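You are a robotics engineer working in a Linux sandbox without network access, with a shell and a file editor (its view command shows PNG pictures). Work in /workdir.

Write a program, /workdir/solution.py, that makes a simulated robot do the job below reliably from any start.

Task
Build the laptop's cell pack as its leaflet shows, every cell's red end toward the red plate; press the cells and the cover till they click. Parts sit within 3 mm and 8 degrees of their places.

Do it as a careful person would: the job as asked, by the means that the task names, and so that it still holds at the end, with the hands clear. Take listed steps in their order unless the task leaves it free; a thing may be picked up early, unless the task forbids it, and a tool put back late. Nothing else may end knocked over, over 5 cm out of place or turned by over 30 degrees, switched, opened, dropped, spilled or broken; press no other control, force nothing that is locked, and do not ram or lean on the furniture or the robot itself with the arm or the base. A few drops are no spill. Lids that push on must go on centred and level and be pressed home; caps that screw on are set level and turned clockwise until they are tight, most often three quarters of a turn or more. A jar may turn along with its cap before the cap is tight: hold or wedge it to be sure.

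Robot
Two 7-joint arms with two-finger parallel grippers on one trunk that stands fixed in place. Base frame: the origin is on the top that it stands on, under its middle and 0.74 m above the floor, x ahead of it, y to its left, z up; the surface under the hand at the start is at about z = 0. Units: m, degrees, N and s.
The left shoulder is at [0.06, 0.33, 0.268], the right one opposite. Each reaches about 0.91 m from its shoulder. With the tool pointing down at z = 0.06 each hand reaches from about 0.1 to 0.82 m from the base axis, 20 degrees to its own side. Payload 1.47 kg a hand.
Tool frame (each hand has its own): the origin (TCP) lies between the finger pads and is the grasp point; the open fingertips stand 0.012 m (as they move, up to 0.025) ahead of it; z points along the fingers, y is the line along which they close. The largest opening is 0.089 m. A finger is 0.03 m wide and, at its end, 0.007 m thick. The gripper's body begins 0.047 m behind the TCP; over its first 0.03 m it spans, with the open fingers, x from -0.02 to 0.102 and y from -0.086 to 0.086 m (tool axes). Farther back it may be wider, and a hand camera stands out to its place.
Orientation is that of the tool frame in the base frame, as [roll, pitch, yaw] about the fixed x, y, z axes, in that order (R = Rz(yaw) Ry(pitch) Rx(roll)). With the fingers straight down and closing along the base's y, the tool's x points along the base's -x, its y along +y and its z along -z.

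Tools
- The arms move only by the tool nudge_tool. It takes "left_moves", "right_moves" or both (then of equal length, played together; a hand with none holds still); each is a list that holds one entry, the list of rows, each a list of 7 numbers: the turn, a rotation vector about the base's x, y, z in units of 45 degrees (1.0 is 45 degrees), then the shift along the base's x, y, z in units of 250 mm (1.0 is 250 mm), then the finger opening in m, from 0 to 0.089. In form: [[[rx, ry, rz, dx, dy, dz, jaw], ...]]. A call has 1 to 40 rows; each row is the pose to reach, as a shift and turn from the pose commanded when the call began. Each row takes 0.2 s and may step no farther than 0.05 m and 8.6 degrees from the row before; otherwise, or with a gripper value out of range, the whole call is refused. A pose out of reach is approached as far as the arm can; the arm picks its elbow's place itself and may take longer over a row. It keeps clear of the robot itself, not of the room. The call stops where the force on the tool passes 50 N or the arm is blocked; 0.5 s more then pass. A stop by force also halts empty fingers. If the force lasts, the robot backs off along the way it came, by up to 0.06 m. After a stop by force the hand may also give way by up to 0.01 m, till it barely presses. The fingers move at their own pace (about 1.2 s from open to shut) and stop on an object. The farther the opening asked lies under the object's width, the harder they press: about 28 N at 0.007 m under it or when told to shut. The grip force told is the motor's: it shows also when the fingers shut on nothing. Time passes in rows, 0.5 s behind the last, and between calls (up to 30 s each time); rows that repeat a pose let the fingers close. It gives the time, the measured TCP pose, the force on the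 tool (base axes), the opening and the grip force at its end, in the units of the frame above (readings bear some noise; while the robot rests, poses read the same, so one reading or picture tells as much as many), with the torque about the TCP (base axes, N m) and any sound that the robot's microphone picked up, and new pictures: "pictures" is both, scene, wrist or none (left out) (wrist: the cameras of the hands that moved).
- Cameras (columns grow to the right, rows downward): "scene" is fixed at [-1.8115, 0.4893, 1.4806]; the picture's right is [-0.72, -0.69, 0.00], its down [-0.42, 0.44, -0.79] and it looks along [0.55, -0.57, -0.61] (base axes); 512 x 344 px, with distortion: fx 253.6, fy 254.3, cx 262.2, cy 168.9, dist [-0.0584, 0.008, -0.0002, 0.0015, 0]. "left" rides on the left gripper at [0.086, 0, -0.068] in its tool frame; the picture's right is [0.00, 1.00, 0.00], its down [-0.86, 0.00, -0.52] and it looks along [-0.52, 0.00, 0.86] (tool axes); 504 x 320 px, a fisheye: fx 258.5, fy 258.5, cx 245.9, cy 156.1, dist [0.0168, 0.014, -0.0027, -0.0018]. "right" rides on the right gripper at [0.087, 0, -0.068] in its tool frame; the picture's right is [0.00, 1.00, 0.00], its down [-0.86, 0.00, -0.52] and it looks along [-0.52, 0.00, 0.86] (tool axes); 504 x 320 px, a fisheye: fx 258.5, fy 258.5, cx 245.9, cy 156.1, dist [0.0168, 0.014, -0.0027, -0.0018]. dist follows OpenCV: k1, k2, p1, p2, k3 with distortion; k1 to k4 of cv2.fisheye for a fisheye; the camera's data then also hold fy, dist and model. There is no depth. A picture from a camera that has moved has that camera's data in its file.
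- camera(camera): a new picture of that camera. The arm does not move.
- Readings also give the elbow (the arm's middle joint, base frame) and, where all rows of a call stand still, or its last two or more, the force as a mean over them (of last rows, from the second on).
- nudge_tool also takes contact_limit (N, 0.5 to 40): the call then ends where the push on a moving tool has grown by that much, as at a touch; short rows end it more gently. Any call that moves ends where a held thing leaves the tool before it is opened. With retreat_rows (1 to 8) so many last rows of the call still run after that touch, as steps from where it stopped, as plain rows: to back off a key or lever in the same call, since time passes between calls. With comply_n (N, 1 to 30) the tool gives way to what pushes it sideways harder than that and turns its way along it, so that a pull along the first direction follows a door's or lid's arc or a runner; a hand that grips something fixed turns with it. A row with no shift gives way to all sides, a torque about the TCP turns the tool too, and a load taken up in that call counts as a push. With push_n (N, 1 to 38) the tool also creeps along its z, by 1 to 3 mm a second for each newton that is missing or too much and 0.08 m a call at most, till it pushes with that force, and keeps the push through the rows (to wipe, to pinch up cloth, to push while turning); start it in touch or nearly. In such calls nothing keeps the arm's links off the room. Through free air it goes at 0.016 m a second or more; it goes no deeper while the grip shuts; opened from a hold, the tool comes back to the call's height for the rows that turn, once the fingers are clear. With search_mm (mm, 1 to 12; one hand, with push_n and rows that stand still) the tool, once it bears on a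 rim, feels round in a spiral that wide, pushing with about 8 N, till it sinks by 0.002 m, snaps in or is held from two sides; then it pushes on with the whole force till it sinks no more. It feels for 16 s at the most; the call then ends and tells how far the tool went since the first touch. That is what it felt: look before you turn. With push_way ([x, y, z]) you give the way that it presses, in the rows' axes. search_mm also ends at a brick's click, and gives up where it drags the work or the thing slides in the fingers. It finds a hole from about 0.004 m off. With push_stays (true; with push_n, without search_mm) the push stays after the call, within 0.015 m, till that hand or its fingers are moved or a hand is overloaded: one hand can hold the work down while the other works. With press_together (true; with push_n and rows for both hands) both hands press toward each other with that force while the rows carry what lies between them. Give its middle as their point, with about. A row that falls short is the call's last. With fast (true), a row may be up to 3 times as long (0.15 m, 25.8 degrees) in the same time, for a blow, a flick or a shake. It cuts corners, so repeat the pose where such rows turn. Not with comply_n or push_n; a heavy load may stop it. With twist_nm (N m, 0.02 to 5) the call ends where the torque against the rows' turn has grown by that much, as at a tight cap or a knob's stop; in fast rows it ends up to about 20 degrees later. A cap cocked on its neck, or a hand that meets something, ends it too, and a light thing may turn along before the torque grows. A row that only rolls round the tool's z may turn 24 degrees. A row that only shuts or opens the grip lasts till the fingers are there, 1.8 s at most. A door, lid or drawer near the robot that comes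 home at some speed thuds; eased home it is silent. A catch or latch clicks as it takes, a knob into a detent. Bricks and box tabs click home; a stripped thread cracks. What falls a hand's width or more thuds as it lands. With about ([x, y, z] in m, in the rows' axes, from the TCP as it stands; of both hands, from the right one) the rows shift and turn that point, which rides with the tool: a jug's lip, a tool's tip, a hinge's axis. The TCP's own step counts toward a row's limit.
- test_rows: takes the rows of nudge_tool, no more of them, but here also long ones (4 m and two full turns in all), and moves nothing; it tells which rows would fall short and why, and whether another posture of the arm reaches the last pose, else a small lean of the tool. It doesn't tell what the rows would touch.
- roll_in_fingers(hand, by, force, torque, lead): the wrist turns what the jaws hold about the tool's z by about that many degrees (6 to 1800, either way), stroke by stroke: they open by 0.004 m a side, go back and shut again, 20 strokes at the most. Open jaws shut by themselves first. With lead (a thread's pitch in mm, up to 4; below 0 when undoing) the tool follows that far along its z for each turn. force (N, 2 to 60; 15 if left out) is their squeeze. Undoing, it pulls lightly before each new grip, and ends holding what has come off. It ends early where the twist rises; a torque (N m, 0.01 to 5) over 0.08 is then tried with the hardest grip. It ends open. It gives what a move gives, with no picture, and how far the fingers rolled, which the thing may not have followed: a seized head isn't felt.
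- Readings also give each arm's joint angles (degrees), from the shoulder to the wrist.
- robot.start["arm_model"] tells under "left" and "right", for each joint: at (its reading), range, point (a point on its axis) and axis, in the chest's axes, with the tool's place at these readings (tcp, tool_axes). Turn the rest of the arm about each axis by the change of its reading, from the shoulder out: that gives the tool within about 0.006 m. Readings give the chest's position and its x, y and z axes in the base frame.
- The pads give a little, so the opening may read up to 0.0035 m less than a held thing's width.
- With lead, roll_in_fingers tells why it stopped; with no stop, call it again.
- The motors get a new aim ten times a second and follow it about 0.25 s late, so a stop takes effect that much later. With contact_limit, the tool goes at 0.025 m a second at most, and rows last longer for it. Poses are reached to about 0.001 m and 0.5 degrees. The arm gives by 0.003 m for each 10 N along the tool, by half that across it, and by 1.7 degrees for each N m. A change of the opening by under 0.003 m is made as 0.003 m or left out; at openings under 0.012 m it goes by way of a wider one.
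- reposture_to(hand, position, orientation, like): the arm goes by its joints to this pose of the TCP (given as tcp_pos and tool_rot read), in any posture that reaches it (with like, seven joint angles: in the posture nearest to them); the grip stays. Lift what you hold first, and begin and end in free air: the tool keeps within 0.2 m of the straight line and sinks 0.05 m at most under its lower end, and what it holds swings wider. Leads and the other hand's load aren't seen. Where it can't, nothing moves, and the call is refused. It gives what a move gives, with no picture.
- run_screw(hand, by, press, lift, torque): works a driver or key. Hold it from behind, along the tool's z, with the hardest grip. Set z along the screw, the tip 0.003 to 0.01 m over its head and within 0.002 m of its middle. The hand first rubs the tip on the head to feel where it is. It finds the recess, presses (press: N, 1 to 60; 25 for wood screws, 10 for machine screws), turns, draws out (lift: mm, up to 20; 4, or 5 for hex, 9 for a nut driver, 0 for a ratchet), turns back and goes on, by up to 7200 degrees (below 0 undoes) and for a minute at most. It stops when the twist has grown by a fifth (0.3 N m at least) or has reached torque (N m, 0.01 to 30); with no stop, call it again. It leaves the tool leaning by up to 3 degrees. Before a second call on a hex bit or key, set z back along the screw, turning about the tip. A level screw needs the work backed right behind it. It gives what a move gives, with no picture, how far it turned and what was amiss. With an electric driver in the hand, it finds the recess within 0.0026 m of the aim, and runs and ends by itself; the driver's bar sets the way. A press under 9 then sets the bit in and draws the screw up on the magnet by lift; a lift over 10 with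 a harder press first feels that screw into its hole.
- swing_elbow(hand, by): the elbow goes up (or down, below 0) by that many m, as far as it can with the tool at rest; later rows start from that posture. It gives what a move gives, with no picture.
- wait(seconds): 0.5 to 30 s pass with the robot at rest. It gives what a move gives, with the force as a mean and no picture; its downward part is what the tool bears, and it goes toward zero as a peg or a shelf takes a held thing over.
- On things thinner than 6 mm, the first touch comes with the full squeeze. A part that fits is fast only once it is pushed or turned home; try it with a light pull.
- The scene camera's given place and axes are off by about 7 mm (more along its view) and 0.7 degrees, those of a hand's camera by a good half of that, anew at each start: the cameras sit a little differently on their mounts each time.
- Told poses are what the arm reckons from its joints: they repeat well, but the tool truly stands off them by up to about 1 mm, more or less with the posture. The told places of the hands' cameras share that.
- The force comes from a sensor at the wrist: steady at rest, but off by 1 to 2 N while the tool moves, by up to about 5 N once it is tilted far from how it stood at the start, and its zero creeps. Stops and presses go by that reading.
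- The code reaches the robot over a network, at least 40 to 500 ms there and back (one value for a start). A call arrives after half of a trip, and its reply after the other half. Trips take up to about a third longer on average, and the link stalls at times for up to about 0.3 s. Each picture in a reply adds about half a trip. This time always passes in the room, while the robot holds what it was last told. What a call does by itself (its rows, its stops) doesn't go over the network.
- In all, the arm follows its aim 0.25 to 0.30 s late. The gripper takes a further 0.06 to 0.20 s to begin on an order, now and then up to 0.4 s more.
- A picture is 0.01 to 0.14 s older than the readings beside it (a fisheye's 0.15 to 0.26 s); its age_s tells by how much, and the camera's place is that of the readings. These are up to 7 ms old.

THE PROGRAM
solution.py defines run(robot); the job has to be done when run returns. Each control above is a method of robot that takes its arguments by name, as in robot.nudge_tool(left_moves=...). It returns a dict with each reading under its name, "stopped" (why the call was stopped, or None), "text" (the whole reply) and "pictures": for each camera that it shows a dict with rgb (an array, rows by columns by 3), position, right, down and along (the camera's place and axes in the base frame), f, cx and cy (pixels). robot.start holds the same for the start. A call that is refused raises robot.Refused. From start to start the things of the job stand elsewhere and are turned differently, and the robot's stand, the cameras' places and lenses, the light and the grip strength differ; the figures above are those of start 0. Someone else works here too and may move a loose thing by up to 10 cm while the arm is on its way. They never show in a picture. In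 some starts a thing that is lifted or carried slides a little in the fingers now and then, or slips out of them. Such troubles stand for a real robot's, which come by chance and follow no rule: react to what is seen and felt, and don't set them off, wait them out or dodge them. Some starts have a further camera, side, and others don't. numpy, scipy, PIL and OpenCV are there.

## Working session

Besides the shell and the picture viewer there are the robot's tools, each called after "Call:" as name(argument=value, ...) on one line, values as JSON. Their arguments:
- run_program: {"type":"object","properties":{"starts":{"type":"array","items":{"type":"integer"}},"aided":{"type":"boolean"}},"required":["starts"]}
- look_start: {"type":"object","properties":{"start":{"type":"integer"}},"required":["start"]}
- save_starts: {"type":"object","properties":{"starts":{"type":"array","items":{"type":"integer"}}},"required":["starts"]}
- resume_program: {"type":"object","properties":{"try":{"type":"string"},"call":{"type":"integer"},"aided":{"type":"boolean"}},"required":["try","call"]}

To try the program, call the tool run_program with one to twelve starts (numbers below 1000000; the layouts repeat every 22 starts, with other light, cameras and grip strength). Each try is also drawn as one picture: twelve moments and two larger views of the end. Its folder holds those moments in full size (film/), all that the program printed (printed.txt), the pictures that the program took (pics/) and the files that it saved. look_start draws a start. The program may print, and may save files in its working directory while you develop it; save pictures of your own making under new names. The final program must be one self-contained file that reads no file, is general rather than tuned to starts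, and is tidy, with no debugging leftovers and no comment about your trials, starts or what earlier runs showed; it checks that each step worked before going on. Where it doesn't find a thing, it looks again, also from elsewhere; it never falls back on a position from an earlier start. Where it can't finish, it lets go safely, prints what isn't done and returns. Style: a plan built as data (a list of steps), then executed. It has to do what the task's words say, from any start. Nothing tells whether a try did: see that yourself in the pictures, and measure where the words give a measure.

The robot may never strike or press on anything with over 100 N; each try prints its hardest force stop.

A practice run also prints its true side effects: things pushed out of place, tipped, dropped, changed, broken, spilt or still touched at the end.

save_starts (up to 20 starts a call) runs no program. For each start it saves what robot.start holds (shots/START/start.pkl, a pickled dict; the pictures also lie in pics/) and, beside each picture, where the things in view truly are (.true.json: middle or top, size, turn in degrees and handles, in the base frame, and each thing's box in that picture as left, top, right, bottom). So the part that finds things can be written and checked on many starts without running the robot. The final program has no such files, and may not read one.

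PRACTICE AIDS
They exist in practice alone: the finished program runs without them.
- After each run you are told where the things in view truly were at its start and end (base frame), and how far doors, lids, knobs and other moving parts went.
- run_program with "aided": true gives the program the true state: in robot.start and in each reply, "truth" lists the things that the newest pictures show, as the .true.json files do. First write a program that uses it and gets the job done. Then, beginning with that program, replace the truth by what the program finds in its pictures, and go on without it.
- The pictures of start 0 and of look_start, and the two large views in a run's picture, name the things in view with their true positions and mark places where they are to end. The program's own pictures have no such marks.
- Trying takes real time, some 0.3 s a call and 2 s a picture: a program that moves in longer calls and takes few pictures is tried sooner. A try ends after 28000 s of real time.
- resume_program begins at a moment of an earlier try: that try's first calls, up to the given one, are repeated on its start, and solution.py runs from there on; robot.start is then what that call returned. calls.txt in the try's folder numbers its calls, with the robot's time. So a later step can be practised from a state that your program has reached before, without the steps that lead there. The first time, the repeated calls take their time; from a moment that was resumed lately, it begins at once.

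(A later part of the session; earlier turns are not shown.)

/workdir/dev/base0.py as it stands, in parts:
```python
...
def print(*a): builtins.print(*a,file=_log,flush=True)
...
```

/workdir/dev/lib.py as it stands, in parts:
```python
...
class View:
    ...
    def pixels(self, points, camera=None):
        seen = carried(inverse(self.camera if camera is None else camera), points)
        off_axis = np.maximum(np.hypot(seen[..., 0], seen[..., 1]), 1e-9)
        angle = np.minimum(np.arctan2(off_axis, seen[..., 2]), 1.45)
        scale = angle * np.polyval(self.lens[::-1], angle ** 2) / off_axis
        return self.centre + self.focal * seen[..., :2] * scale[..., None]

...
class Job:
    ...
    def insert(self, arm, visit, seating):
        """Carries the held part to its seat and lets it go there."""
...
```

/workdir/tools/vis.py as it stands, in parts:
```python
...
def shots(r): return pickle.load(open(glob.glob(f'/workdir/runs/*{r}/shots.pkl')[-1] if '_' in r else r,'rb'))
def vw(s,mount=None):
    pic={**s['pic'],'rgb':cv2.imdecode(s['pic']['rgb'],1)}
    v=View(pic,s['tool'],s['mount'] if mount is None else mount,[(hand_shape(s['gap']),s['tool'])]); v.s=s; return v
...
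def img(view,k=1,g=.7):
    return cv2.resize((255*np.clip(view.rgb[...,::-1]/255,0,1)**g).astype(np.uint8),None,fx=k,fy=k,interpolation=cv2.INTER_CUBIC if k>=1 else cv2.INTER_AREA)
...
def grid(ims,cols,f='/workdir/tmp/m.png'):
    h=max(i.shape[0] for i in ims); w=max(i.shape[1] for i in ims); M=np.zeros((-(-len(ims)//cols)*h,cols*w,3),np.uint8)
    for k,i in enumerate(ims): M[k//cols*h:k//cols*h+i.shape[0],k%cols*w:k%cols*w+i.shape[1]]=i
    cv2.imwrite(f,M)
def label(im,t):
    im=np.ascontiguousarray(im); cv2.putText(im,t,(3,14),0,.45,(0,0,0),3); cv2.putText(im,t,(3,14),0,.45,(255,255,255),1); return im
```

```bash
cd /workdir && cat src/f_finding.py; sed -n 1,260p src/h_bench.py
```

```text
# ---------------------------------------------------------------- finding things

PITCH = 3 * MM
TABLE_GRID = lattice(np.arange(-0.06, 0.9, PITCH), np.arange(-0.9, 1.1, PITCH))


def overhead(views, level, steepest=1.3):
    """A grid of points at a level above the table, and maps of the colours seen there (a half where unseen)."""
    eyes = np.array([view.camera[:3, 3] for view in views])
    low, high = (eyes[:, :2] - steepest * eyes[:, 2:]).min(0), (eyes[:, :2] + steepest * eyes[:, 2:]).max(0)
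    rows, columns = (slice(*np.searchsorted(line, [low[k], high[k]]))
                     for k, line in enumerate((TABLE_GRID[:, 0, 0], TABLE_GRID[0, :, 1])))
    points = TABLE_GRID[rows, columns] + [0, 0, level]
    total, maps = np.full(points.shape[:2], 1e-6, np.float32), {}
    for view, eye in zip(views, eyes):
        slant = np.linalg.norm(points[..., :2] - eye[:2], axis=-1) / eye[2]
        weight = np.float32((slant < steepest) * view.shows(points, 2) / (1 + slant ** 2) ** 3)
        pixels = view.pixels(points)
        total += weight
        for colour, image in view.classes.items():
            maps[colour] = maps.get(colour, 0.5e-6) + weight * sample(image, pixels)
    return points, {colour: cv2.GaussianBlur(each / total, (0, 0), 0.7) for colour, each in maps.items()}, total > 1e-5


def spot(views, kind, least=0.3, steepest=1.3):
    """The places where the colours match a kind's pattern, with their scores; the best first."""
    points, maps, seen = overhead(views, kind.level * MM, steepest)
    pad = int(max(kind.size) * MM / 2 / PITCH) + 10
    maps = {colour: np.pad(each, pad, constant_values=0.5) for colour, each in maps.items()}
    best, yaws = np.zeros(seen.shape, np.float32), np.zeros(seen.shape)
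    for yaw in kind.yaws:
        score = np.ones_like(best)
        for colour, wanted, xs, ys in kind.pattern:
            shifts = np.rint(carried(pose(yaw=yaw), box(xs, ys, [0]))[:, :2] / PITCH).astype(int) + pad
            share = sum(maps[colour][i:i + seen.shape[0], j:j + seen.shape[1]] for i, j in shifts) / len(shifts)
            score *= share if wanted else 1 - 0.8 * share
        yaws[score > best] = yaw
        best = np.maximum(best, score)
    best *= seen
    found = []
    while best.max(initial=0) > least and len(found) < 12:
        peak = np.unravel_index(best.argmax(), best.shape)
        place = pose(*points[peak][:2], kind.height, yaws[peak])
        found.append((float(best[peak]), place))
        best[(abs(carried(inverse(place), points)[..., :2]) < np.array(kind.size[:2]) * MM * [0.6, 0.8]).all(-1)] = 0
    return found


def shown_on(view, colour, grid, covers, unseen):
    """A map of a colour over a grid of points on the table, with another value where these covers hide them."""
    masked = copy(view)
    masked.covers = view.covers + covers
    return np.where(masked.shows(grid), sample(view.classes[colour], view.pixels(grid)), unseen).astype(np.float32)


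def colour_cue(kind, covers, view, grid):
    """Where a picture has a thin part's colour, and a function that scores poses of the part by how much of that they
    cover. What lies behind the covers, or in a patch too wide for the part, counts next to nothing."""
    colour = 'pale' if kind.paint == 'white' else kind.paint
    gains = shown_on(view, colour, grid, covers, 0.27) - 0.3
    patches = gains > 0 if colour == 'black' else sample(view.classes[colour], view.pixels(grid)) > 0.3
    wide = cv2.morphologyEx(np.uint8(patches), cv2.MORPH_OPEN, np.ones((20, 20), np.uint8))
    gains[cv2.dilate(wide, np.ones((5, 5), np.uint8)) > 0] = gains[[0, -1]] = gains[:, [0, -1]] = -0.03
    gains = cv2.GaussianBlur(gains, (0, 0), 0.6)
    along = np.linspace(-0.45, 0.45, 9) * kind.size[0]
    border = np.vstack([box(along, [0], (-7, 7)), box(along[[0, -1]], [0], (-2.5, 2.5))])

    def score(cells, facing):
        return np.sqrt(facing @ (kind.size[1] / np.array(kind.size))) * sample(gains, cells(border)).mean(1)

    return gains > 0.2, score


def strip_cue(view, grid):
    """The like for the black plate by its strip, which is lighter than the plate all round it."""
    dim = shown_on(view, 'dim', grid, [], 0.5)
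    rims = np.vstack([box((-20, -11, 0, 11, 20), [0], (-7, 7)), box((-19, 19), [0], [0]), box([0], [0], (-4.5, 4.5))])
    discs = np.vstack([box((-13, -9.2, 9.2, 13), [0], (-1.8, 1.8)), box((-3, 3), [0], [0])])

    def score(cells, facing):
        contrast = np.sort(sample(dim, cells(rims)))[:, :3].mean(1) - np.sort(sample(dim, cells(discs)))[:, -3:].mean(1)
        return facing[:, 1] * np.maximum(contrast, -0.05)

    holes = cv2.morphologyEx(dim, cv2.MORPH_BLACKHAT, np.ones((9, 9), np.uint8))
    return cv2.morphologyEx(holes, cv2.MORPH_OPEN, np.ones((3, 3), np.uint8)) > 0.25, score


def strewn(views, kind, cue, middle, reach, ground, random):
    """Poses near a point in which a thin part, standing or not, suits a cue in all pictures, with their scores; the
    best first. The ground tells how high the part may lie at any points."""
    pitch, size = 1.5 * MM, np.array(kind.size) * MM
    grid = lattice(*(np.arange(each - reach - 0.05, each + reach + 0.05, pitch) for each in middle[:2]))
    eyes = [view.camera[:3, 3] for view in views]
    hints, scorers = zip(*(cue(view, grid) for view in views))
    seeds = np.vstack([grid[hint] + (eye - grid[hint]) * 9 * MM / eye[2] for eye, hint in zip(eyes, hints)])
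    seeds = seeds[(abs(seeds - middle)[:, :2] < reach).all(1)]
    if not len(seeds):
        return []

    def posed(states):
        places = np.tile(np.eye(4), (len(states), 1, 1))
        places[:, :3, :3] = turn_z(states[:, 3]) @ turn_y(states[:, 4]) @ turn_x(states[:, 5])
        places[:, :2, 3] = states[:, :2]
        places[:, 2, 3] = abs(places[:, 2, :3]) @ size / 2 + np.clip(states[:, 2], 0, ground(places[:, :3, 3]))
        return places

    def scores(states):
        places, total = posed(states), 0
        axes, middles = places[:, :3, :3], places[:, :3, 3]
        for eye, score in zip(eyes, scorers):
            def cells(probes):
                points = middles[:, None] + probes @ axes.transpose(0, 2, 1)
                behind = eye + (points - eye) * eye[2] / (eye[2] - points[..., 2:])
                return (behind - grid[0, 0])[..., 1::-1] / pitch

            total += score(cells, abs(np.einsum('ni,nij->nj', unit(eye - middles), axes)))
        return total / len(views)

    states = random.uniform([-0.004, -0.004, -0.02, -1.6, -0.1, -1.6], [0.004, 0.004, 0.022, 1.6, 0.1, 1.6], (20000, 6))
    along = turn_z(states[:, 3])[:, :2, 0] * random.uniform(-0.012, 0.012, (len(states), 1))
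    states[:, :2] += random.choice(seeds[:, :2], len(states)) + along
    for kept, scale in zip((600, 300, 120, 60, 30, 24, 24, 24, 24), np.geomspace(1.2, 0.15, 9)):
        states = states[np.argsort(-scores(states))]
        groups = np.c_[states[:, :2] // (0.1 / np.sqrt(kept)), abs(states[:, 5]) > 0.8]
        states, count = states[np.sort(np.unique(groups, axis=0, return_index=True)[1])[:kept]], 25 + 2400 // kept
        steps = random.normal(0, scale, (len(states), count, 6)) * [0.004, 0.004, 0.004, 0.12, 0.08, 0.3]
        trials = states[:, None] + steps * (random.random(steps.shape) < 0.6) * (np.arange(count) > 0)[:, None]
        states = trials[np.arange(len(states)), scores(trials.reshape(-1, 6)).reshape(-1, count).argmax(1)]
    return sorted(zip(scores(states), posed(states)), key=lambda each: -each[0])


# ---------------------------------------------------------------- keeping track of the things

# Where the hands look from: side, x, y and yaw. The later ones are for things that the first do not show.
LOOKOUTS = [('left', 0.3, 0.3, 0), ('left', 0.3, 0.3, 180), ('left', 0.3, 0.55, 180), ('left', 0.3, 0.55, 0),
            ('right', 0.3, -0.25, 0), ('right', 0.3, -0.25, 180), ('right', 0.3, 0.02, 180), ('right', 0.3, 0.02, 0)]
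FURTHER_LOOKOUTS = [('right', 0.48, 0.0, 180), ('right', 0.48, -0.3, 180), ('left', 0.48, 0.3, 180),
                    ('right', 0.25, -0.5, 180), ('right', 0.3, -0.5, 0), ('left', 0.3, 0.75, 180),
                    ('left', 0.3, 0.75, 0), ('left', 0.48, 0.55, 180), ('left', 0.2, 0.15, 120),
                    ('right', 0.2, -0.15, 240), ('left', 0.2, 0.52, 270), ('right', 0.2, -0.52, 90)]
LOOKOUT_HEIGHT = 0.34
SHELL_FLOOR = 2.5 * MM
DIRECTED = (SHELL, COVER, CELL)
BARCODE = box(range(-38, 25), (1.5, 3, 4.5), [10])
RED_END = box((25, 27, 29), (-3, 0, 3), [8.5])
CONNECTOR = box((33, 36, 39, 42), [-2.5], (1, 3, 5))
FLAT, SLOPING, FREE = (10, 10, 0, 0, 0, 10), (10, 10, 5, 0, 10, 10), (10, 10, 5, 10, 10, 10)


def levelled(place, height):
    return pose(*place[:2, 3], height, heading(place))


def lifted(place, view, height):
    """The place, so much higher on a picture's line of sight."""
    toward_eye = view.camera[:3, 3] - place[:3, 3]
    return pose(*toward_eye * height / toward_eye[2]) @ place


def turned_like(place, other):
    """The place, or the same turned end for end if that is more like the other."""
    return place if place[:3, 0] @ other[:3, 0] >= 0 else place @ HALF_TURN


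def fit_thing(kind, shape, views, guesses, slack, reaches=(8, 4, 2, 2), covers=()):
    """The best fit from several guesses, tried till one is trusted. A cell matches only with its red end right."""
    fits = []
    for guess in guesses:
        fits.append(fit(views, shape, guess, slack, reaches, covers))
        if kind is CELL:
            redness = views[-1].share('red', carried(fits[-1].place, RED_END))
            fits[-1].match *= 0.4 + 0.6 * ramp(np.nan_to_num(redness, nan=0.3), 0.05, 0.4)
        if fits[-1].match >= kind.trusted:
            break
    return max(fits, key=lambda each: each.match)


def filling(kind):
    """Points throughout a thing."""
    return box(*(np.linspace(-0.45, 0.45, 5) * each for each in kind.size))


def slid(place, shifts=(0, 7, -7)):
    return [place @ pose(shift * MM) for shift in shifts]


class Bench:
    """What lies where."""

    def __init__(self, body):
        self.body, self.parts, self.overview = body, [], []
        self.lost = []   # thin parts that have gone missing, each where it was last
        self.shell_shape = Shape(*SHELL.shape.solids, *mark_solids())

    def every(self, kind):
        return [part for part in self.parts if part.kind.upright is kind]

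    def missing(self, kind):
        """How many things of a kind there is no trace of."""
        return kind.count - sum(part.kind.upright is kind for part in self.parts + self.lost)

    def loose(self, kind):
        return [part for part in self.every(kind) if part.base is not self.shell]

    @property
    def shell(self):
        return next(iter(self.every(SHELL)), None)

    def lies_on_shell(self, place):
        return bool(self.shell) and self.shell.gaps(np.r_[place[:2, 3], 5 * MM]) < 0

    def in_the_way(self):
        """The loose cells and the cover, where they leave no room for a finger beside a part that lies flat."""
        flat = [carried(part.place, filling(part.kind)) for part in self.parts if part.kind in LYING.values()]
        return [part for part in self.loose(CELL) + self.loose(COVER)
                if any(part.gaps(body).min() < 0.015 and body[:, 2].max() < part.place[2, 3] for body in flat)]

    def shape(self, kind):
        return self.shell_shape if kind is SHELL else kind.shape

    def heights(self, points, margin, ignored=None):
        """How high the things reach that are within a margin of these points."""
        heights = np.zeros(points.shape[:-1])
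        for part in (part for part in self.parts if part is not ignored):
            local = carried(inverse(part.place), points)[..., :2]
            if abs(local).max(-1).min() < 0.11 + margin:
                for low, high in zip(*part.kind.blocks):
                    over = ((local > low[:2] - margin) & (local < high[:2] + margin)).all(-1)
                    heights = np.maximum(heights, over * (part.place[2, 3] + high[2]))
        return heights

    def seat(self, part, seat):
        part.base, part.local = self.shell, seat
        if part not in self.parts:
            self.parts.append(part)
        self.lost = [each for each in self.lost if each is not part]
        self.shell_shape = Shape(*self.shell_shape.solids, *(solid.moved(seat) for solid in part.kind.shape.solids))

    # -- reading pictures

    def measure(self, kind, views, guesses, covers=()):
        """Fits a thing that lies on the table. A cell or the cover may also lie higher, on something."""
        found = fit_thing(kind, self.shape(kind), views, [levelled(each, kind.height) for each in guesses], FLAT,
                          covers=covers)
        if kind is CELL:
            return self.measure_cell(views, guesses, covers, found)
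        return self.measure_cover(views, guesses, covers, found) if kind is COVER else found

    def measure_cell(self, views, guesses, covers, flat):
        free = max((fit_thing(CELL, CELL.shape, views, starts, SLOPING, covers=covers)
                    for starts in ([flat.place], [lifted(flat.place, views[-1], 5 * MM)], guesses)),
                   key=lambda each: each.match)
        height, slope = free.place[2, 3] - CELL.height, abs(free.place[2, 0])
        body = carried(free.place, filling(CELL))
        propped = any(part.gaps(body).min() < 6 * MM for part in self.parts if part.kind is not CELL)
        higher = height > 1.8 * MM or slope > 0.05 and height > 0
        return free if higher and free.match >= flat.match + (0 if propped else 0.1) else flat

    def measure_cover(self, views, guesses, covers, flat):
        """The bar code on the cover's label tells which way round it is."""
        guesses = guesses + [raised(flat.place, 7 * MM) @ pose(roll=roll) for roll in (14, -14)]
        free = max((fit(views, COVER.shape, guess, FREE, covers=covers) for guess in guesses),
                   key=lambda each: each.match)
        found = free if free.match > flat.match + 0.02 and free.place[2, 3] > COVER.height + 3 * MM else flat
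        found.place = min(found.place, found.place @ HALF_TURN,
                          key=lambda place: views[-1].lightness(carried(place, BARCODE)))
        return found

    def sightings(self, kind, view, covers=()):
        """Fits of all loose things of a kind that a picture shows, with how sure each is."""
        found = []
        for score, guess in spot([view], kind, 0.25 if kind is CELL else 0.45):
            if any(part.base and part.gaps(guess[:3, 3]) < -2 * MM for part in self.every(kind)):
                continue
            on_shell = kind in (CELL, COVER) and self.lies_on_shell(guess)
            guesses = [lifted(guess, view, height * MM) for height in ((8, 16, 0) if on_shell else (0,))]
            best = max((self.measure(kind, [view], [each @ turn for each in guesses], covers)
                        for turn in ((pose(), HALF_TURN) if kind in (SHELL, CELL) else (pose(),))),
                       key=lambda each: each.match)
            if best.match > (0.6 if on_shell else 0.5):
                found.append((score * best.match, best))
        return found

    def register(self, kind, views):
        """Adds the things of a kind that are missing, as far as these pictures show them."""
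        found = [(sure / (1 + distance(each.place, view.camera) ** 2 * 5), each.place)
                 for view in views for sure, each in self.sightings(kind, view)]
        for _, place in sorted(found, key=lambda each: -each[0]):
            taken = any(other.gaps(place[:3, 3]) < 5 * MM for other in self.every(kind))
            if not taken and self.missing(kind):
                self.parts.append(Part(kind, place))

    def track(self, part, views, covers=()):
        """Updates a thing's place from close pictures; tells whether they show it."""
        if part.kind.thin:
            return self.track_thin(part, views, covers)
        found = self.measure(part.kind, views, slid(part.place), covers)
        if found.match < part.kind.trusted:
            others = [other for other in self.every(part.kind) if other is not part]
            fits = [each for _, each in self.sightings(part.kind, views[-1], covers)
                    if distance(each.place, part.place) < 0.15
                    and all(other.gaps(each.place[:3, 3]) > 0 for other in others)]
            found = max([found] + fits, key=lambda each: each.match)
        if found.match < 0.5:
            return False
        part.place = found.place if part.kind in DIRECTED else turned_like(found.place, part.place)
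        return True

    def track_thin(self, part, views, covers):
        found = fit(views, part.kind.shape, part.place, (3, 2, 0.2, 0, 0, 3), (4, 2, 2), covers)
        if found.match < 0.45:
            return False
        part.place = found.place
        return True

    def grounded(self, part, down, up):
        """A thin part's place, moved onto what lies under it if that is no farther down or up than given."""
        length, width, height = np.array(part.kind.size) / 2
        underside = carried(part.place, box(np.linspace(-length, length, 25), np.linspace(-width, width, 5), [-height]))
        gaps = underside[:, 2] - self.heights(underside, -0.3 * MM)
        gap = gaps[gaps > -up].min(initial=1.0)
        return raised(part.place, -gap if gap < down else 0)

    def fit_stray(self, kind, views, guess):
        """Fits a thin part that stands or lies level, or leans on something if that fits better."""
        covers = [(part.kind.opaque, part.place) for part in self.parts if part.gaps(guess[:3, 3]) < 0.06]

        def fitted(shape, start, slack, turn):
            """The fit's merit, which allows for what is hidden, and the fit. It counts less if it is inside a thing."""
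            found = fit(views, shape, start, slack, (6, 4, 2, 2), covers)
            whole, place = agreement(views, shape, found.place), found.place @ inverse(turn)
            body = carried(place, filling(kind))
            inside = (body[:, 2] < self.heights(body, -MM) - MM) | (self.body.room.gaps(body, 0.0) < -0.008)
            possible = ramp(inside.mean(), 0.45, 0.15)
            return possible * np.sqrt(found.match * whole), Fit(place, possible * whole)

        merit, free = fitted(FACES[kind], guess, (5, 5, 5, 20, 8, 8), pose())
        body, level = carried(free.place, filling(kind)), levelled(free.place, free.place[2, 3])
        propped = self.heights(body, 5 * MM).max() > body[:, 2].min() + MM
        starts = [(shape, self.grounded(Part(each, level), 9 * MM, 9 * MM), turn)
                  for each, shape, turn in ((kind, FACES[kind], pose()), (LYING[kind], LYING[kind].shape, ON_SIDE))]
        if self.lies_on_shell(level):
            starts.append((FACES[kind], levelled(level, SHELL_FLOOR + kind.height), pose()))
        fits = [fitted(shape, start, (5, 5, 0.5, 0, 0, 8), turn) for shape, start, turn in starts]
        return max(fits + [(merit - (0.04 if propped else 0.15), free)], key=lambda each: each[0])[1]

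    def stray_fits(self, kind, views, middle, reach):
        """Fits of a thin part that may lie in any way near a point, with how sure each is; the best first."""
        if not views:
            return []
        alike = {'black': (SHELL, COVER, CELL, *THIN), 'white': THIN}.get(kind.paint, (CELL, kind))
        known = [(Shape(part.kind.hull, margin=2 * MM), part.place)
                 for part in self.parts if part.kind.upright in alike]
        known += [(Shape(COVER.shape.solids[1]), part.place) for part in self.every(COVER) if kind.paint == 'white']
        known += [(Shape(STAND.hull, margin=0.015), place) for place in self.body.room.stands]
        cues = [partial(colour_cue, kind, known)] + ([strip_cue] if kind.paint == 'black' else [])
        guesses = [guess for cue in cues
                   for guess in strewn(views, kind, cue, middle, reach,
                                       lambda points: self.heights(points, 0.02) + 4 * MM, self.body.random)[:6]]
        fits = [(score, self.fit_stray(kind, views, guess)) for score, guess in guesses if score > 0.03]
        return sorted(((np.sqrt(score) * each.match ** 2, each) for score, each in fits), key=lambda each: -each[0])

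    def stray_part(self, kind, views, place):
        """The part for the fit of a thin one. The board's connector tells which way round it is."""
        def contrast(way):
            connector, other_end = (carried(way, CONNECTOR * [end, 1, 1]) for end in (1, -1))
            return max((view.lightness(connector) / view.lightness(other_end) for view in views
                        if unit(view.camera[:3, 3] - way[:3, 3]) @ way[:3, 1] < -0.2
                        and view.shows(np.vstack([connector, other_end])).all()), default=0)

        ways = [place @ pose(yaw=yaw, roll=roll) for yaw in (0, 180) for roll in (0, 180)]
        marked = [way for way in ways if kind is BOARD and contrast(way) > 1.45]
        place = max(marked, key=contrast) if marked else max(ways, key=lambda way: way[2, 2] - way[2, 1])
        if abs(place[2, 1]) > abs(place[2, 2]):
            part = Part(LYING[kind], place @ ON_SIDE)
        elif kind is BOARD and (not marked or place[2, 2] < 0):
            part = Part(INVERTED_BOARD, place @ DOWN if place[2, 2] < 0 else place)
        else:
            part = Part(kind if place[2, 2] > 0.99 else LEANING[kind], place)
        part.place = self.grounded(part, 3 * MM, 1.2 * MM)
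        return part

    # -- going to look

    def look_from(self, arm, tool):
        visit = arm.visit(tool, 0.0, arm.gap if arm.held else FULL_GAP, arm.load)
        if visit:
            with suppress(Trouble):
                arm.go_above(visit)
                if not arm.held and arm.jaw < FULL_GAP:
                    arm.grip(FULL_GAP)
```

```bash
cd /workdir && sed -n 260,500p src/h_bench.py; sed -n 470,600p runs/051_start49/log.txt | grep -v '^  #' | cut -c1-200 | head -40
```

```text
                    arm.grip(FULL_GAP)
                return arm.look()
        return None

    def look_out(self, side, x, y, yaw):
        arm = next(arm for arm in self.body.arms if arm.side == side)
        return self.look_from(arm, pose(x, y, LOOKOUT_HEIGHT, yaw) @ DOWN)

    def look_at(self, place, height, yaws, arms=None):
        """A picture from above a place, with the hand that gets there most easily."""
        tools = [pose(*place[:2, 3], height, heading(place) + yaw) @ pose(shift) @ DOWN
                 for yaw in yaws for shift in (0.0, -0.05)]
        visits = [arm.visit(tool) for arm in arms or self.body.arms for tool in tools]
        for visit in sorted(filter(None, visits), key=lambda visit: visit.cost)[:3]:
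            view = self.look_from(visit.arm, visit.tool)
            if view:
                return view
        return None

    def look_across(self, place, height, yaws=(90, 270)):
        """Pictures of a place from several sides."""
        return list(filter(None, (self.look_at(place, height, (yaw, yaw + 30, yaw - 30)) for yaw in yaws)))

    def look_for_stray(self, lost, place):
        """Looks for a thin part round a place, then closely at both its faces; gives the part if it is found."""
        kind, tried, best = lost.kind.upright, [], (0.11, None, None)
        views = self.look_across(place, 0.14, (90, 0, 270))
        for sure, guess in self.stray_fits(kind, views, place[:3, 3], 0.12):
            new = all(distance(guess.place, other) > 0.025 for other in tried)
            if new and sure > 0.035 and len(tried) < 3 and best[0] < 0.22:
                tried.append(guess.place)
                close = self.look_across(guess.place, 0.085)
                for sure, found in self.stray_fits(kind, views + close, guess.place[:3, 3], 0.025)[:1]:
                    if sure > best[0] and found.match > 0.45:
                        best = sure, found.place, close
        _, place, close = best
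        if place is None:
            return None
        for other in self.parts:
            if close and not other.kind.thin and other.gaps(place[:3, 3]) < 0.05:
                self.track(other, close, [(kind.shape, place)])
        part = self.stray_part(kind, views + close, place)
        if part.kind is lost.kind and distance(part.place, lost.place) < 0.01:
            part.failures = lost.failures
        self.lost.remove(lost)
        self.parts.append(part)
        return part

    def search_for_stray(self, lost):
        spots = [pose(x, y) for x in (0.13, 0.3, 0.47) for y in np.arange(-0.55, 0.8, 0.18)]
        spots = sorted(spots, key=lambda spot: distance(spot, lost.place))[:10]
        turn = pose(yaw=self.body.random.uniform(30, 60))
        return any(self.look_for_stray(lost, spot @ turn) for spot in [levelled(lost.place, 0.0)] + spots)

    def search(self, kind, near=None):
        """Looks round for missing things of a kind, first where one was last."""
        lookouts = LOOKOUTS + FURTHER_LOOKOUTS
        if near is not None:
            view = self.look_at(near, 0.24, (0, 90, 180, 270))
            self.register(kind, [view] if view else [])
            lookouts = sorted(lookouts, key=lambda lookout: np.hypot(*(near[:2, 3] - lookout[1:3])))
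        for lookout in lookouts:
            if not self.missing(kind):
                return
            view = self.look_out(*lookout)
            self.register(kind, [view] if view else [])

    def recover(self, lost):
        """Looks for a thing that is not where it was, and gives it if it is found; a thin one as a new part.
        What stands in a rack is read anew when it is needed."""
        kind = lost.kind
        self.parts = [each for each in self.parts if each is not lost and (each.base is not lost or kind is SHELL)]
        if kind.thin:
            lost.local, lost.base = lost.place, None
            if lost not in self.lost:
                self.lost.append(lost)
            return self.look_for_stray(lost, levelled(lost.place, 0.0))
        lost.failures.clear()
        known = list(self.parts)
        self.search(kind, lost.place)
        found = [each for each in self.parts if each not in known]
        if found:
            lost.place = found[0].place if kind in DIRECTED else turned_like(found[0].place, lost.place)
            self.parts.remove(found[0])
        if found or kind is not CELL:
            self.parts.append(lost)
        return lost if found else None

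    def missed(self, part):
        """Looks for a thing that a close picture does not show; gives the trouble that this makes."""
        return Trouble(f'the {part.kind.name} is not where it was', 1 if self.recover(part) else 4)

    def calibrate(self, arm):
        """Finds how the hand's camera sits on its mount, on a thing that it can easily look at from all round."""
        def effort(part):
            visits = [arm.visit(pose(*part.place[:2, 3], 0.1, heading(part.place) + yaw) @ DOWN)
                      for yaw in (0, 90, 180, 270)]
            return sum(min(visit.cost, 6) if visit else 6 for visit in visits) - 4 * (part.kind is SHELL)

        targets = sorted((part for part in self.parts if part.kind is not CELL), key=effort)
        return any(self.calibrate_on(arm, part) for part in targets[:1] + targets)

    def calibrate_on(self, arm, part):
        shape, views, places = self.shape(part.kind), [], []
        for height, yaw in ((0.2, 90), (0.1, 90), (0.1, 180), (0.1, 270), (0.1, 0)):
            view = self.look_at(part.place, height, (yaw, yaw + 35, yaw - 35)[:3 if views else 1], [arm])
            if view and not views:
                self.track(part, [view])
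            found = view and fit([view], shape, part.place, (10, 10, 4, 1, 1, 5), (16, 8, 4, 2, 2))
            if found and found.match > 0.5:
                views.append(view)
                places.append(found.place)
                part.place = levelled(found.place, part.kind.height)
        if len(views) < 4:
            return False
        mount, place, match = adjust_mount(views, shape, places, part.place)
        if match < 0.5:
            return False
        arm.mount[:], part.place = mount, place
        return True

    def take_stock(self, kinds):
        self.body.room.find_stands(self.overview)
        self.parts = self.every(SHELL)
        for kind in kinds:
            self.register(kind, self.overview)

    def survey(self):
        """Looks over the table, calibrates the hands' cameras and reads the pictures anew."""
        start = self.body.reply['pictures']
        self.overview = [arm.view(start[arm.side]) if arm.side in start else arm.look() for arm in self.body.arms]
        for lookout in LOOKOUTS:
            self.body.room.find_walls(self.overview)
            self.overview += filter(None, [self.look_out(*lookout)])
        self.take_stock((SHELL, COVER, PLATE_RACK, BOARD_RACK))
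        self.find(SHELL)
        for arm in self.body.arms:
            self.calibrate(arm)
        self.take_stock((COVER, PLATE_RACK, BOARD_RACK, CELL_REST, CELL))
        for rack in self.every(BOARD_RACK):
            with suppress(Trouble):
                self.find_board(rack)

    def find(self, kind):
        """The loose things of a kind. They are looked for if none is known, or if one has been lost."""
        if not self.loose(kind) and not kind.thin:
            self.search(kind)
        elif not self.loose(kind) and self.missing(kind):
            rack_kind, read_rack = (BOARD_RACK, self.find_board) if kind is BOARD else (PLATE_RACK, self.find_plates)
            rack = self.find(rack_kind)[0]
            read_rack(rack)
            if not self.loose(kind):
                self.lost.append(Part(kind, rack.place))
        for lost in [part for part in self.lost if part.kind.upright is kind]:
            self.search_for_stray(lost)
        if not self.loose(kind):
            raise Trouble(f'no {kind.name} was found', weight=10)
        return self.loose(kind)

    def close_view(self, part, yaws, height=0.12):
        view = self.look_at(part.place, height, yaws)
        if not view:
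            raise Trouble(f'no hand can look at the {part.kind.name}')
        if not self.track(part, [view]):
            raise self.missed(part)
        return view

    def find_plates(self, rack):
        """Tells the plates in the rack by the colour of their upper edges."""
        view = self.close_view(rack, (90, 270))
        self.parts = [part for part in self.parts if part.base is not rack]
        edge, readings, slots = box(range(-20, 21, 5), [0], (6.5, 8)), [], {}
        for slot in (pose(x * MM, 0, 13.8 * MM, 90) for x in SLOTS):
            shares = {paint: np.nan_to_num(view.share(colour, carried(rack.place @ slot, edge)))
                      for paint, colour in (('red', 'red'), ('black', 'dark'), ('white', 'white'))}
            shares['black'] -= shares['red']
            readings.append((max(shares.values()), max(shares, key=shares.get), slot))
        for share, paint, slot in sorted(readings, key=lambda reading: -reading[0]):
            if share > 0.35 and self.missing(PLATES[paint]):
                slots[paint] = slot[0, 3]
                self.parts.append(Part(PLATES[paint], slot, rack))
        if slots.get('red', 0) > slots.get('black', 0):
            for part in (part for part in self.parts if part.base is rack):
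                part.local = part.local @ HALF_TURN

    def find_board(self, rack):
        """The board's white connector marks its leading end, on the face with the chips."""
        found = None
        for yaws in ((90, 270), (90,), (270,)):
            view = self.close_view(rack, yaws, 0.08)
            slot = pose(z=14 * MM)
            if carried(inverse(rack.place), view.camera[:3, 3])[1] > 0:
                slot = slot @ HALF_TURN
            board = Part(BOARD, slot, rack)
            if self.track_thin(board, [view], ()):
                ends = [view.lightness(carried(board.place, CONNECTOR * [way, 1, 1])) for way in (1, -1)]
                if ends[0] > 1.45 * ends[1]:
                    found = board
                    break
                found = Part(BOARD, board.local @ HALF_TURN, rack)
        if found:
            self.parts.append(found)

    def free_room(self, ignored):
        """A grid of points on the table, and how far each is from the nearest thing but the ignored one."""
        points, maps, _ = overhead(self.overview, 0.0)
        bare = np.uint8(maps['table'] > 0.7)
        bare[ignored.gaps(points + [0, 0, ignored.place[2, 3]]) < 0.015] = 1
        for part in (part for part in self.parts if part is not ignored):
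            bare[part.gaps(points + [0, 0, part.place[2, 3]]) < MM] = 0
        for part in self.lost:
            bare[np.linalg.norm(points - part.place[:3, 3], axis=-1) < 0.03] = 0
        return points, cv2.distanceTransform(bare, cv2.DIST_L2, 5) * PITCH

    def room_about(self, part):
        """A function that tells for any points how far they are from the things other than this one."""
        points, room = self.free_room(part)
        return lambda spots: sample(room, (spots - points[0, 0])[None, :, 1::-1] / PITCH)[0]

    def free_places(self, part):
        """Places on the bare table with room for a thing and the fingers."""
        points, room = self.free_room(part)
        return points[::7, ::7][room[::7, ::7] > max(part.kind.size[0] * MM / 2 + 0.015, 0.045)]

    def roomy_place(self):
        """The place near the shell's own that leaves the hands the most room beside the arms' columns."""
        room = self.room_about(self.shell)
        spine, outline = box(range(-80, 81, 20), [0], [0]), box(range(-110, 111, 10), (-29, 0, 29), [0])

        def cost(step):
            place = self.shell.place @ pose(step[0] * MM, step[1] * MM, 0, step[2])
            apart = min(np.linalg.norm((carried(place, spine) - shoulder(side))[:, :2], axis=1).min() for side in SIDES)
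            return (max(0.195 - apart, 0) + 3 * max(0.015 - room(carried(place, outline)).min(), 0)
                    + 0.2 * MM * np.linalg.norm(step))

        steps = [step for step in product(range(-35, 36, 5), range(-35, 36, 5), range(-12, 13, 4))
                 if np.hypot(*step[:2]) <= 36]
        x, y, yaw = min(steps, key=cost)
        return self.shell.place @ pose(x * MM, y * MM, 0, yaw)


   strays [115, 116, 117, 118, 119] 0.15 m0.55 (392.5 224.4 15.8|9.2) t38 
   strays [115, 116, 117, 120, 121] 0.17 m0.59 (391.6 224.0 15.5|9.1) t35 | 0.01 m0.17 (415.3 227.1 16.4|11.5) t24 
   track plate rack True (402.7 163.2 0.0|99.1) p-0.0 ERR[0.3 0.2 0.0|-179.9] tilt0 0.99
!! stray white plate leaning (391.6 224.0 12.8|-170.9) t35 raw z15.5 ERR[-1.37  2.99 -1.17] tilt12
 shove
 recover
   strays [122, 123, 124] 0.16 m0.58 (386.6 258.1 14.5|9.5) t21 | 0.04 m0.40 (361.9 240.6 4.8|-82.8) t32 | 0.04 m0.39 (379.3 179.2 5.6|-80.6) t90 
   strays [122, 123, 124, 125, 126] 0.06 m0.36 (386.1 258.7 9.3|9.1) t0 | 0.02 m0.38 (372.1 233.8 19.9|-88.7) t44 | 0.01 m0.15 (364.1 244.9 5.1|-70.6) t90 
   strays [122, 123, 124, 127, 128] 0.23 m0.70 (386.3 258.9 13.4|9.2) t13 
   track plate rack True (399.8 177.0 0.0|99.1) p-0.0 ERR[-22.1 0.7 0.0|-179.9] tilt0 0.60 0.63
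!! stray white plate leaning (386.3 258.9 13.4|9.2) t13 raw z13.4 ERR[-0.71 -0.07 -0.55] tilt12
!! TROUBLE in fetch : the white plate could not be taken where it was
== STEP second white plate cpu 85
 take white plate (386.3 258.9 13.4|9.2) left grasp (0.0 -4.0 26.0|-0.0) lean -0 -13 open 21 cost 0.0 0.1 []
   track white plate True (386.4 259.0 13.4|9.7) p-0.1 ERR[-0.6 0.3 -0.5|0.7] tilt12 0.88
   track white plate True (386.4 259.1 13.4|9.6) p-0.2 ERR[-0.6 0.3 -0.5|0.6] tilt12 0.89
 lay_down
 recover
   strays [131, 132, 133] 0.35 m0.83 (191.9 38.7 8.1|82.5) t0 
   strays [131, 132, 133, 134, 135] 0.33 m0.84 (191.9 38.9 8.4|82.5) t0 
   track cell rest True (257.8 149.9 0.0|89.8) p-0.0 ERR[-0.1 0.2 0.0|179.8] tilt0 0.99
!! stray white plate standing (191.9 38.9 8.8|82.5) t0 raw z8.4 ERR[-0.13 -0.13 -0.2 ] tilt0
== STEP second white plate cpu 90
 take white plate (191.9 38.9 8.8|82.5) left grasp (0.0 0.0 27.2|180.0) lean -0 0 open 18 cost 0.0 0.3 ['0.6']
   track white plate True (191.7 37.7 8.8|82.7) p-0.0 ERR[-1.3 0.1 -0.2|179.7] tilt0 0.88
   track white plate True (191.7 37.7 8.8|82.5) p-0.0 ERR[-1.3 0.1 -0.2|179.5] tilt0 0.90
 insert
   track shell True (301.9 -93.9 0.0|-97.2) p-0.0 ERR[0.0 -1.1 0.0|-0.2] tilt0 0.80
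   track shell True (302.5 -93.9 0.0|-97.4) p-0.0 ERR[-0.0 -0.5 0.0|-0.4] tilt0 0.82
   book white plate ERR[-2.0 0.3 0.3|179.7] tilt1
 press_home
   over left (-34.5 -2.0 44.6|-90.0) lean 0
   track shell True (302.0 -93.8 0.0|-97.2) p-0.0 ERR[-0.1 -1.0 0.0|-0.2] tilt0 0.81
== STEP guard board cpu 91
 take guard board (362.3 -296.3 14.0|-94.3) right grasp (0.0 0.0 28.0|180.0) lean -0 0 open 20 cost 0.0 0.6 ['0.4']
   track board rack True (361.6 -296.2 0.0|85.7) p-0.0 ERR[-0.2 0.3 0.0|-179.3] tilt0 1.00
   track guard board True (362.1 -295.2 14.0|-94.4) p-0.0 ERR[-0.8 0.1 -0.0|0.6] tilt0 0.91
   track board rack True (361.6 -296.3 0.0|85.7) p-0.0 ERR[-0.3 0.4 0.0|-179.3] tilt0 1.00
   track guard board True (362.0 -296.0 14.0|-94.4) p-0.0 ERR[0.0 -0.0 -0.0|0.6] tilt0 0.96
 insert
```

```bash
cd /workdir && cat > tmp/v1.py <<'E'
import sys; sys.path.insert(0,'/workdir/tools')
from vis import *
S=shots('051_start49')
ims=[]
for n in (44,45,46,47,48,49,72,127,128,129):
    s=S[n]; v=vw(s)
    t=[t for t in s['truth'] if 'white con' in t['name'] and 'centre' in t and t['tilt']>5]
    if not t: continue
    t=t[0]
    if n==44: print(t)
    c=v.pixels(np.array([t['centre']]))[0]
    im=cv2.getRectSubPix(img(v,3),(400,300),tuple(map(float,c*3)))
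    ims.append(label(im[::-1,::-1],str(n)))
grid(ims,4)
E
python3 tmp/v1.py
```

```text
{'name': 'white contact plate', 'centre': [0.393, 0.221, 0.014], 'size': [0.003, 0.047, 0.018], 'yaw': -81.0, 'tilt': 12, 'foot_top_z': [0.005, 0.023]}
```

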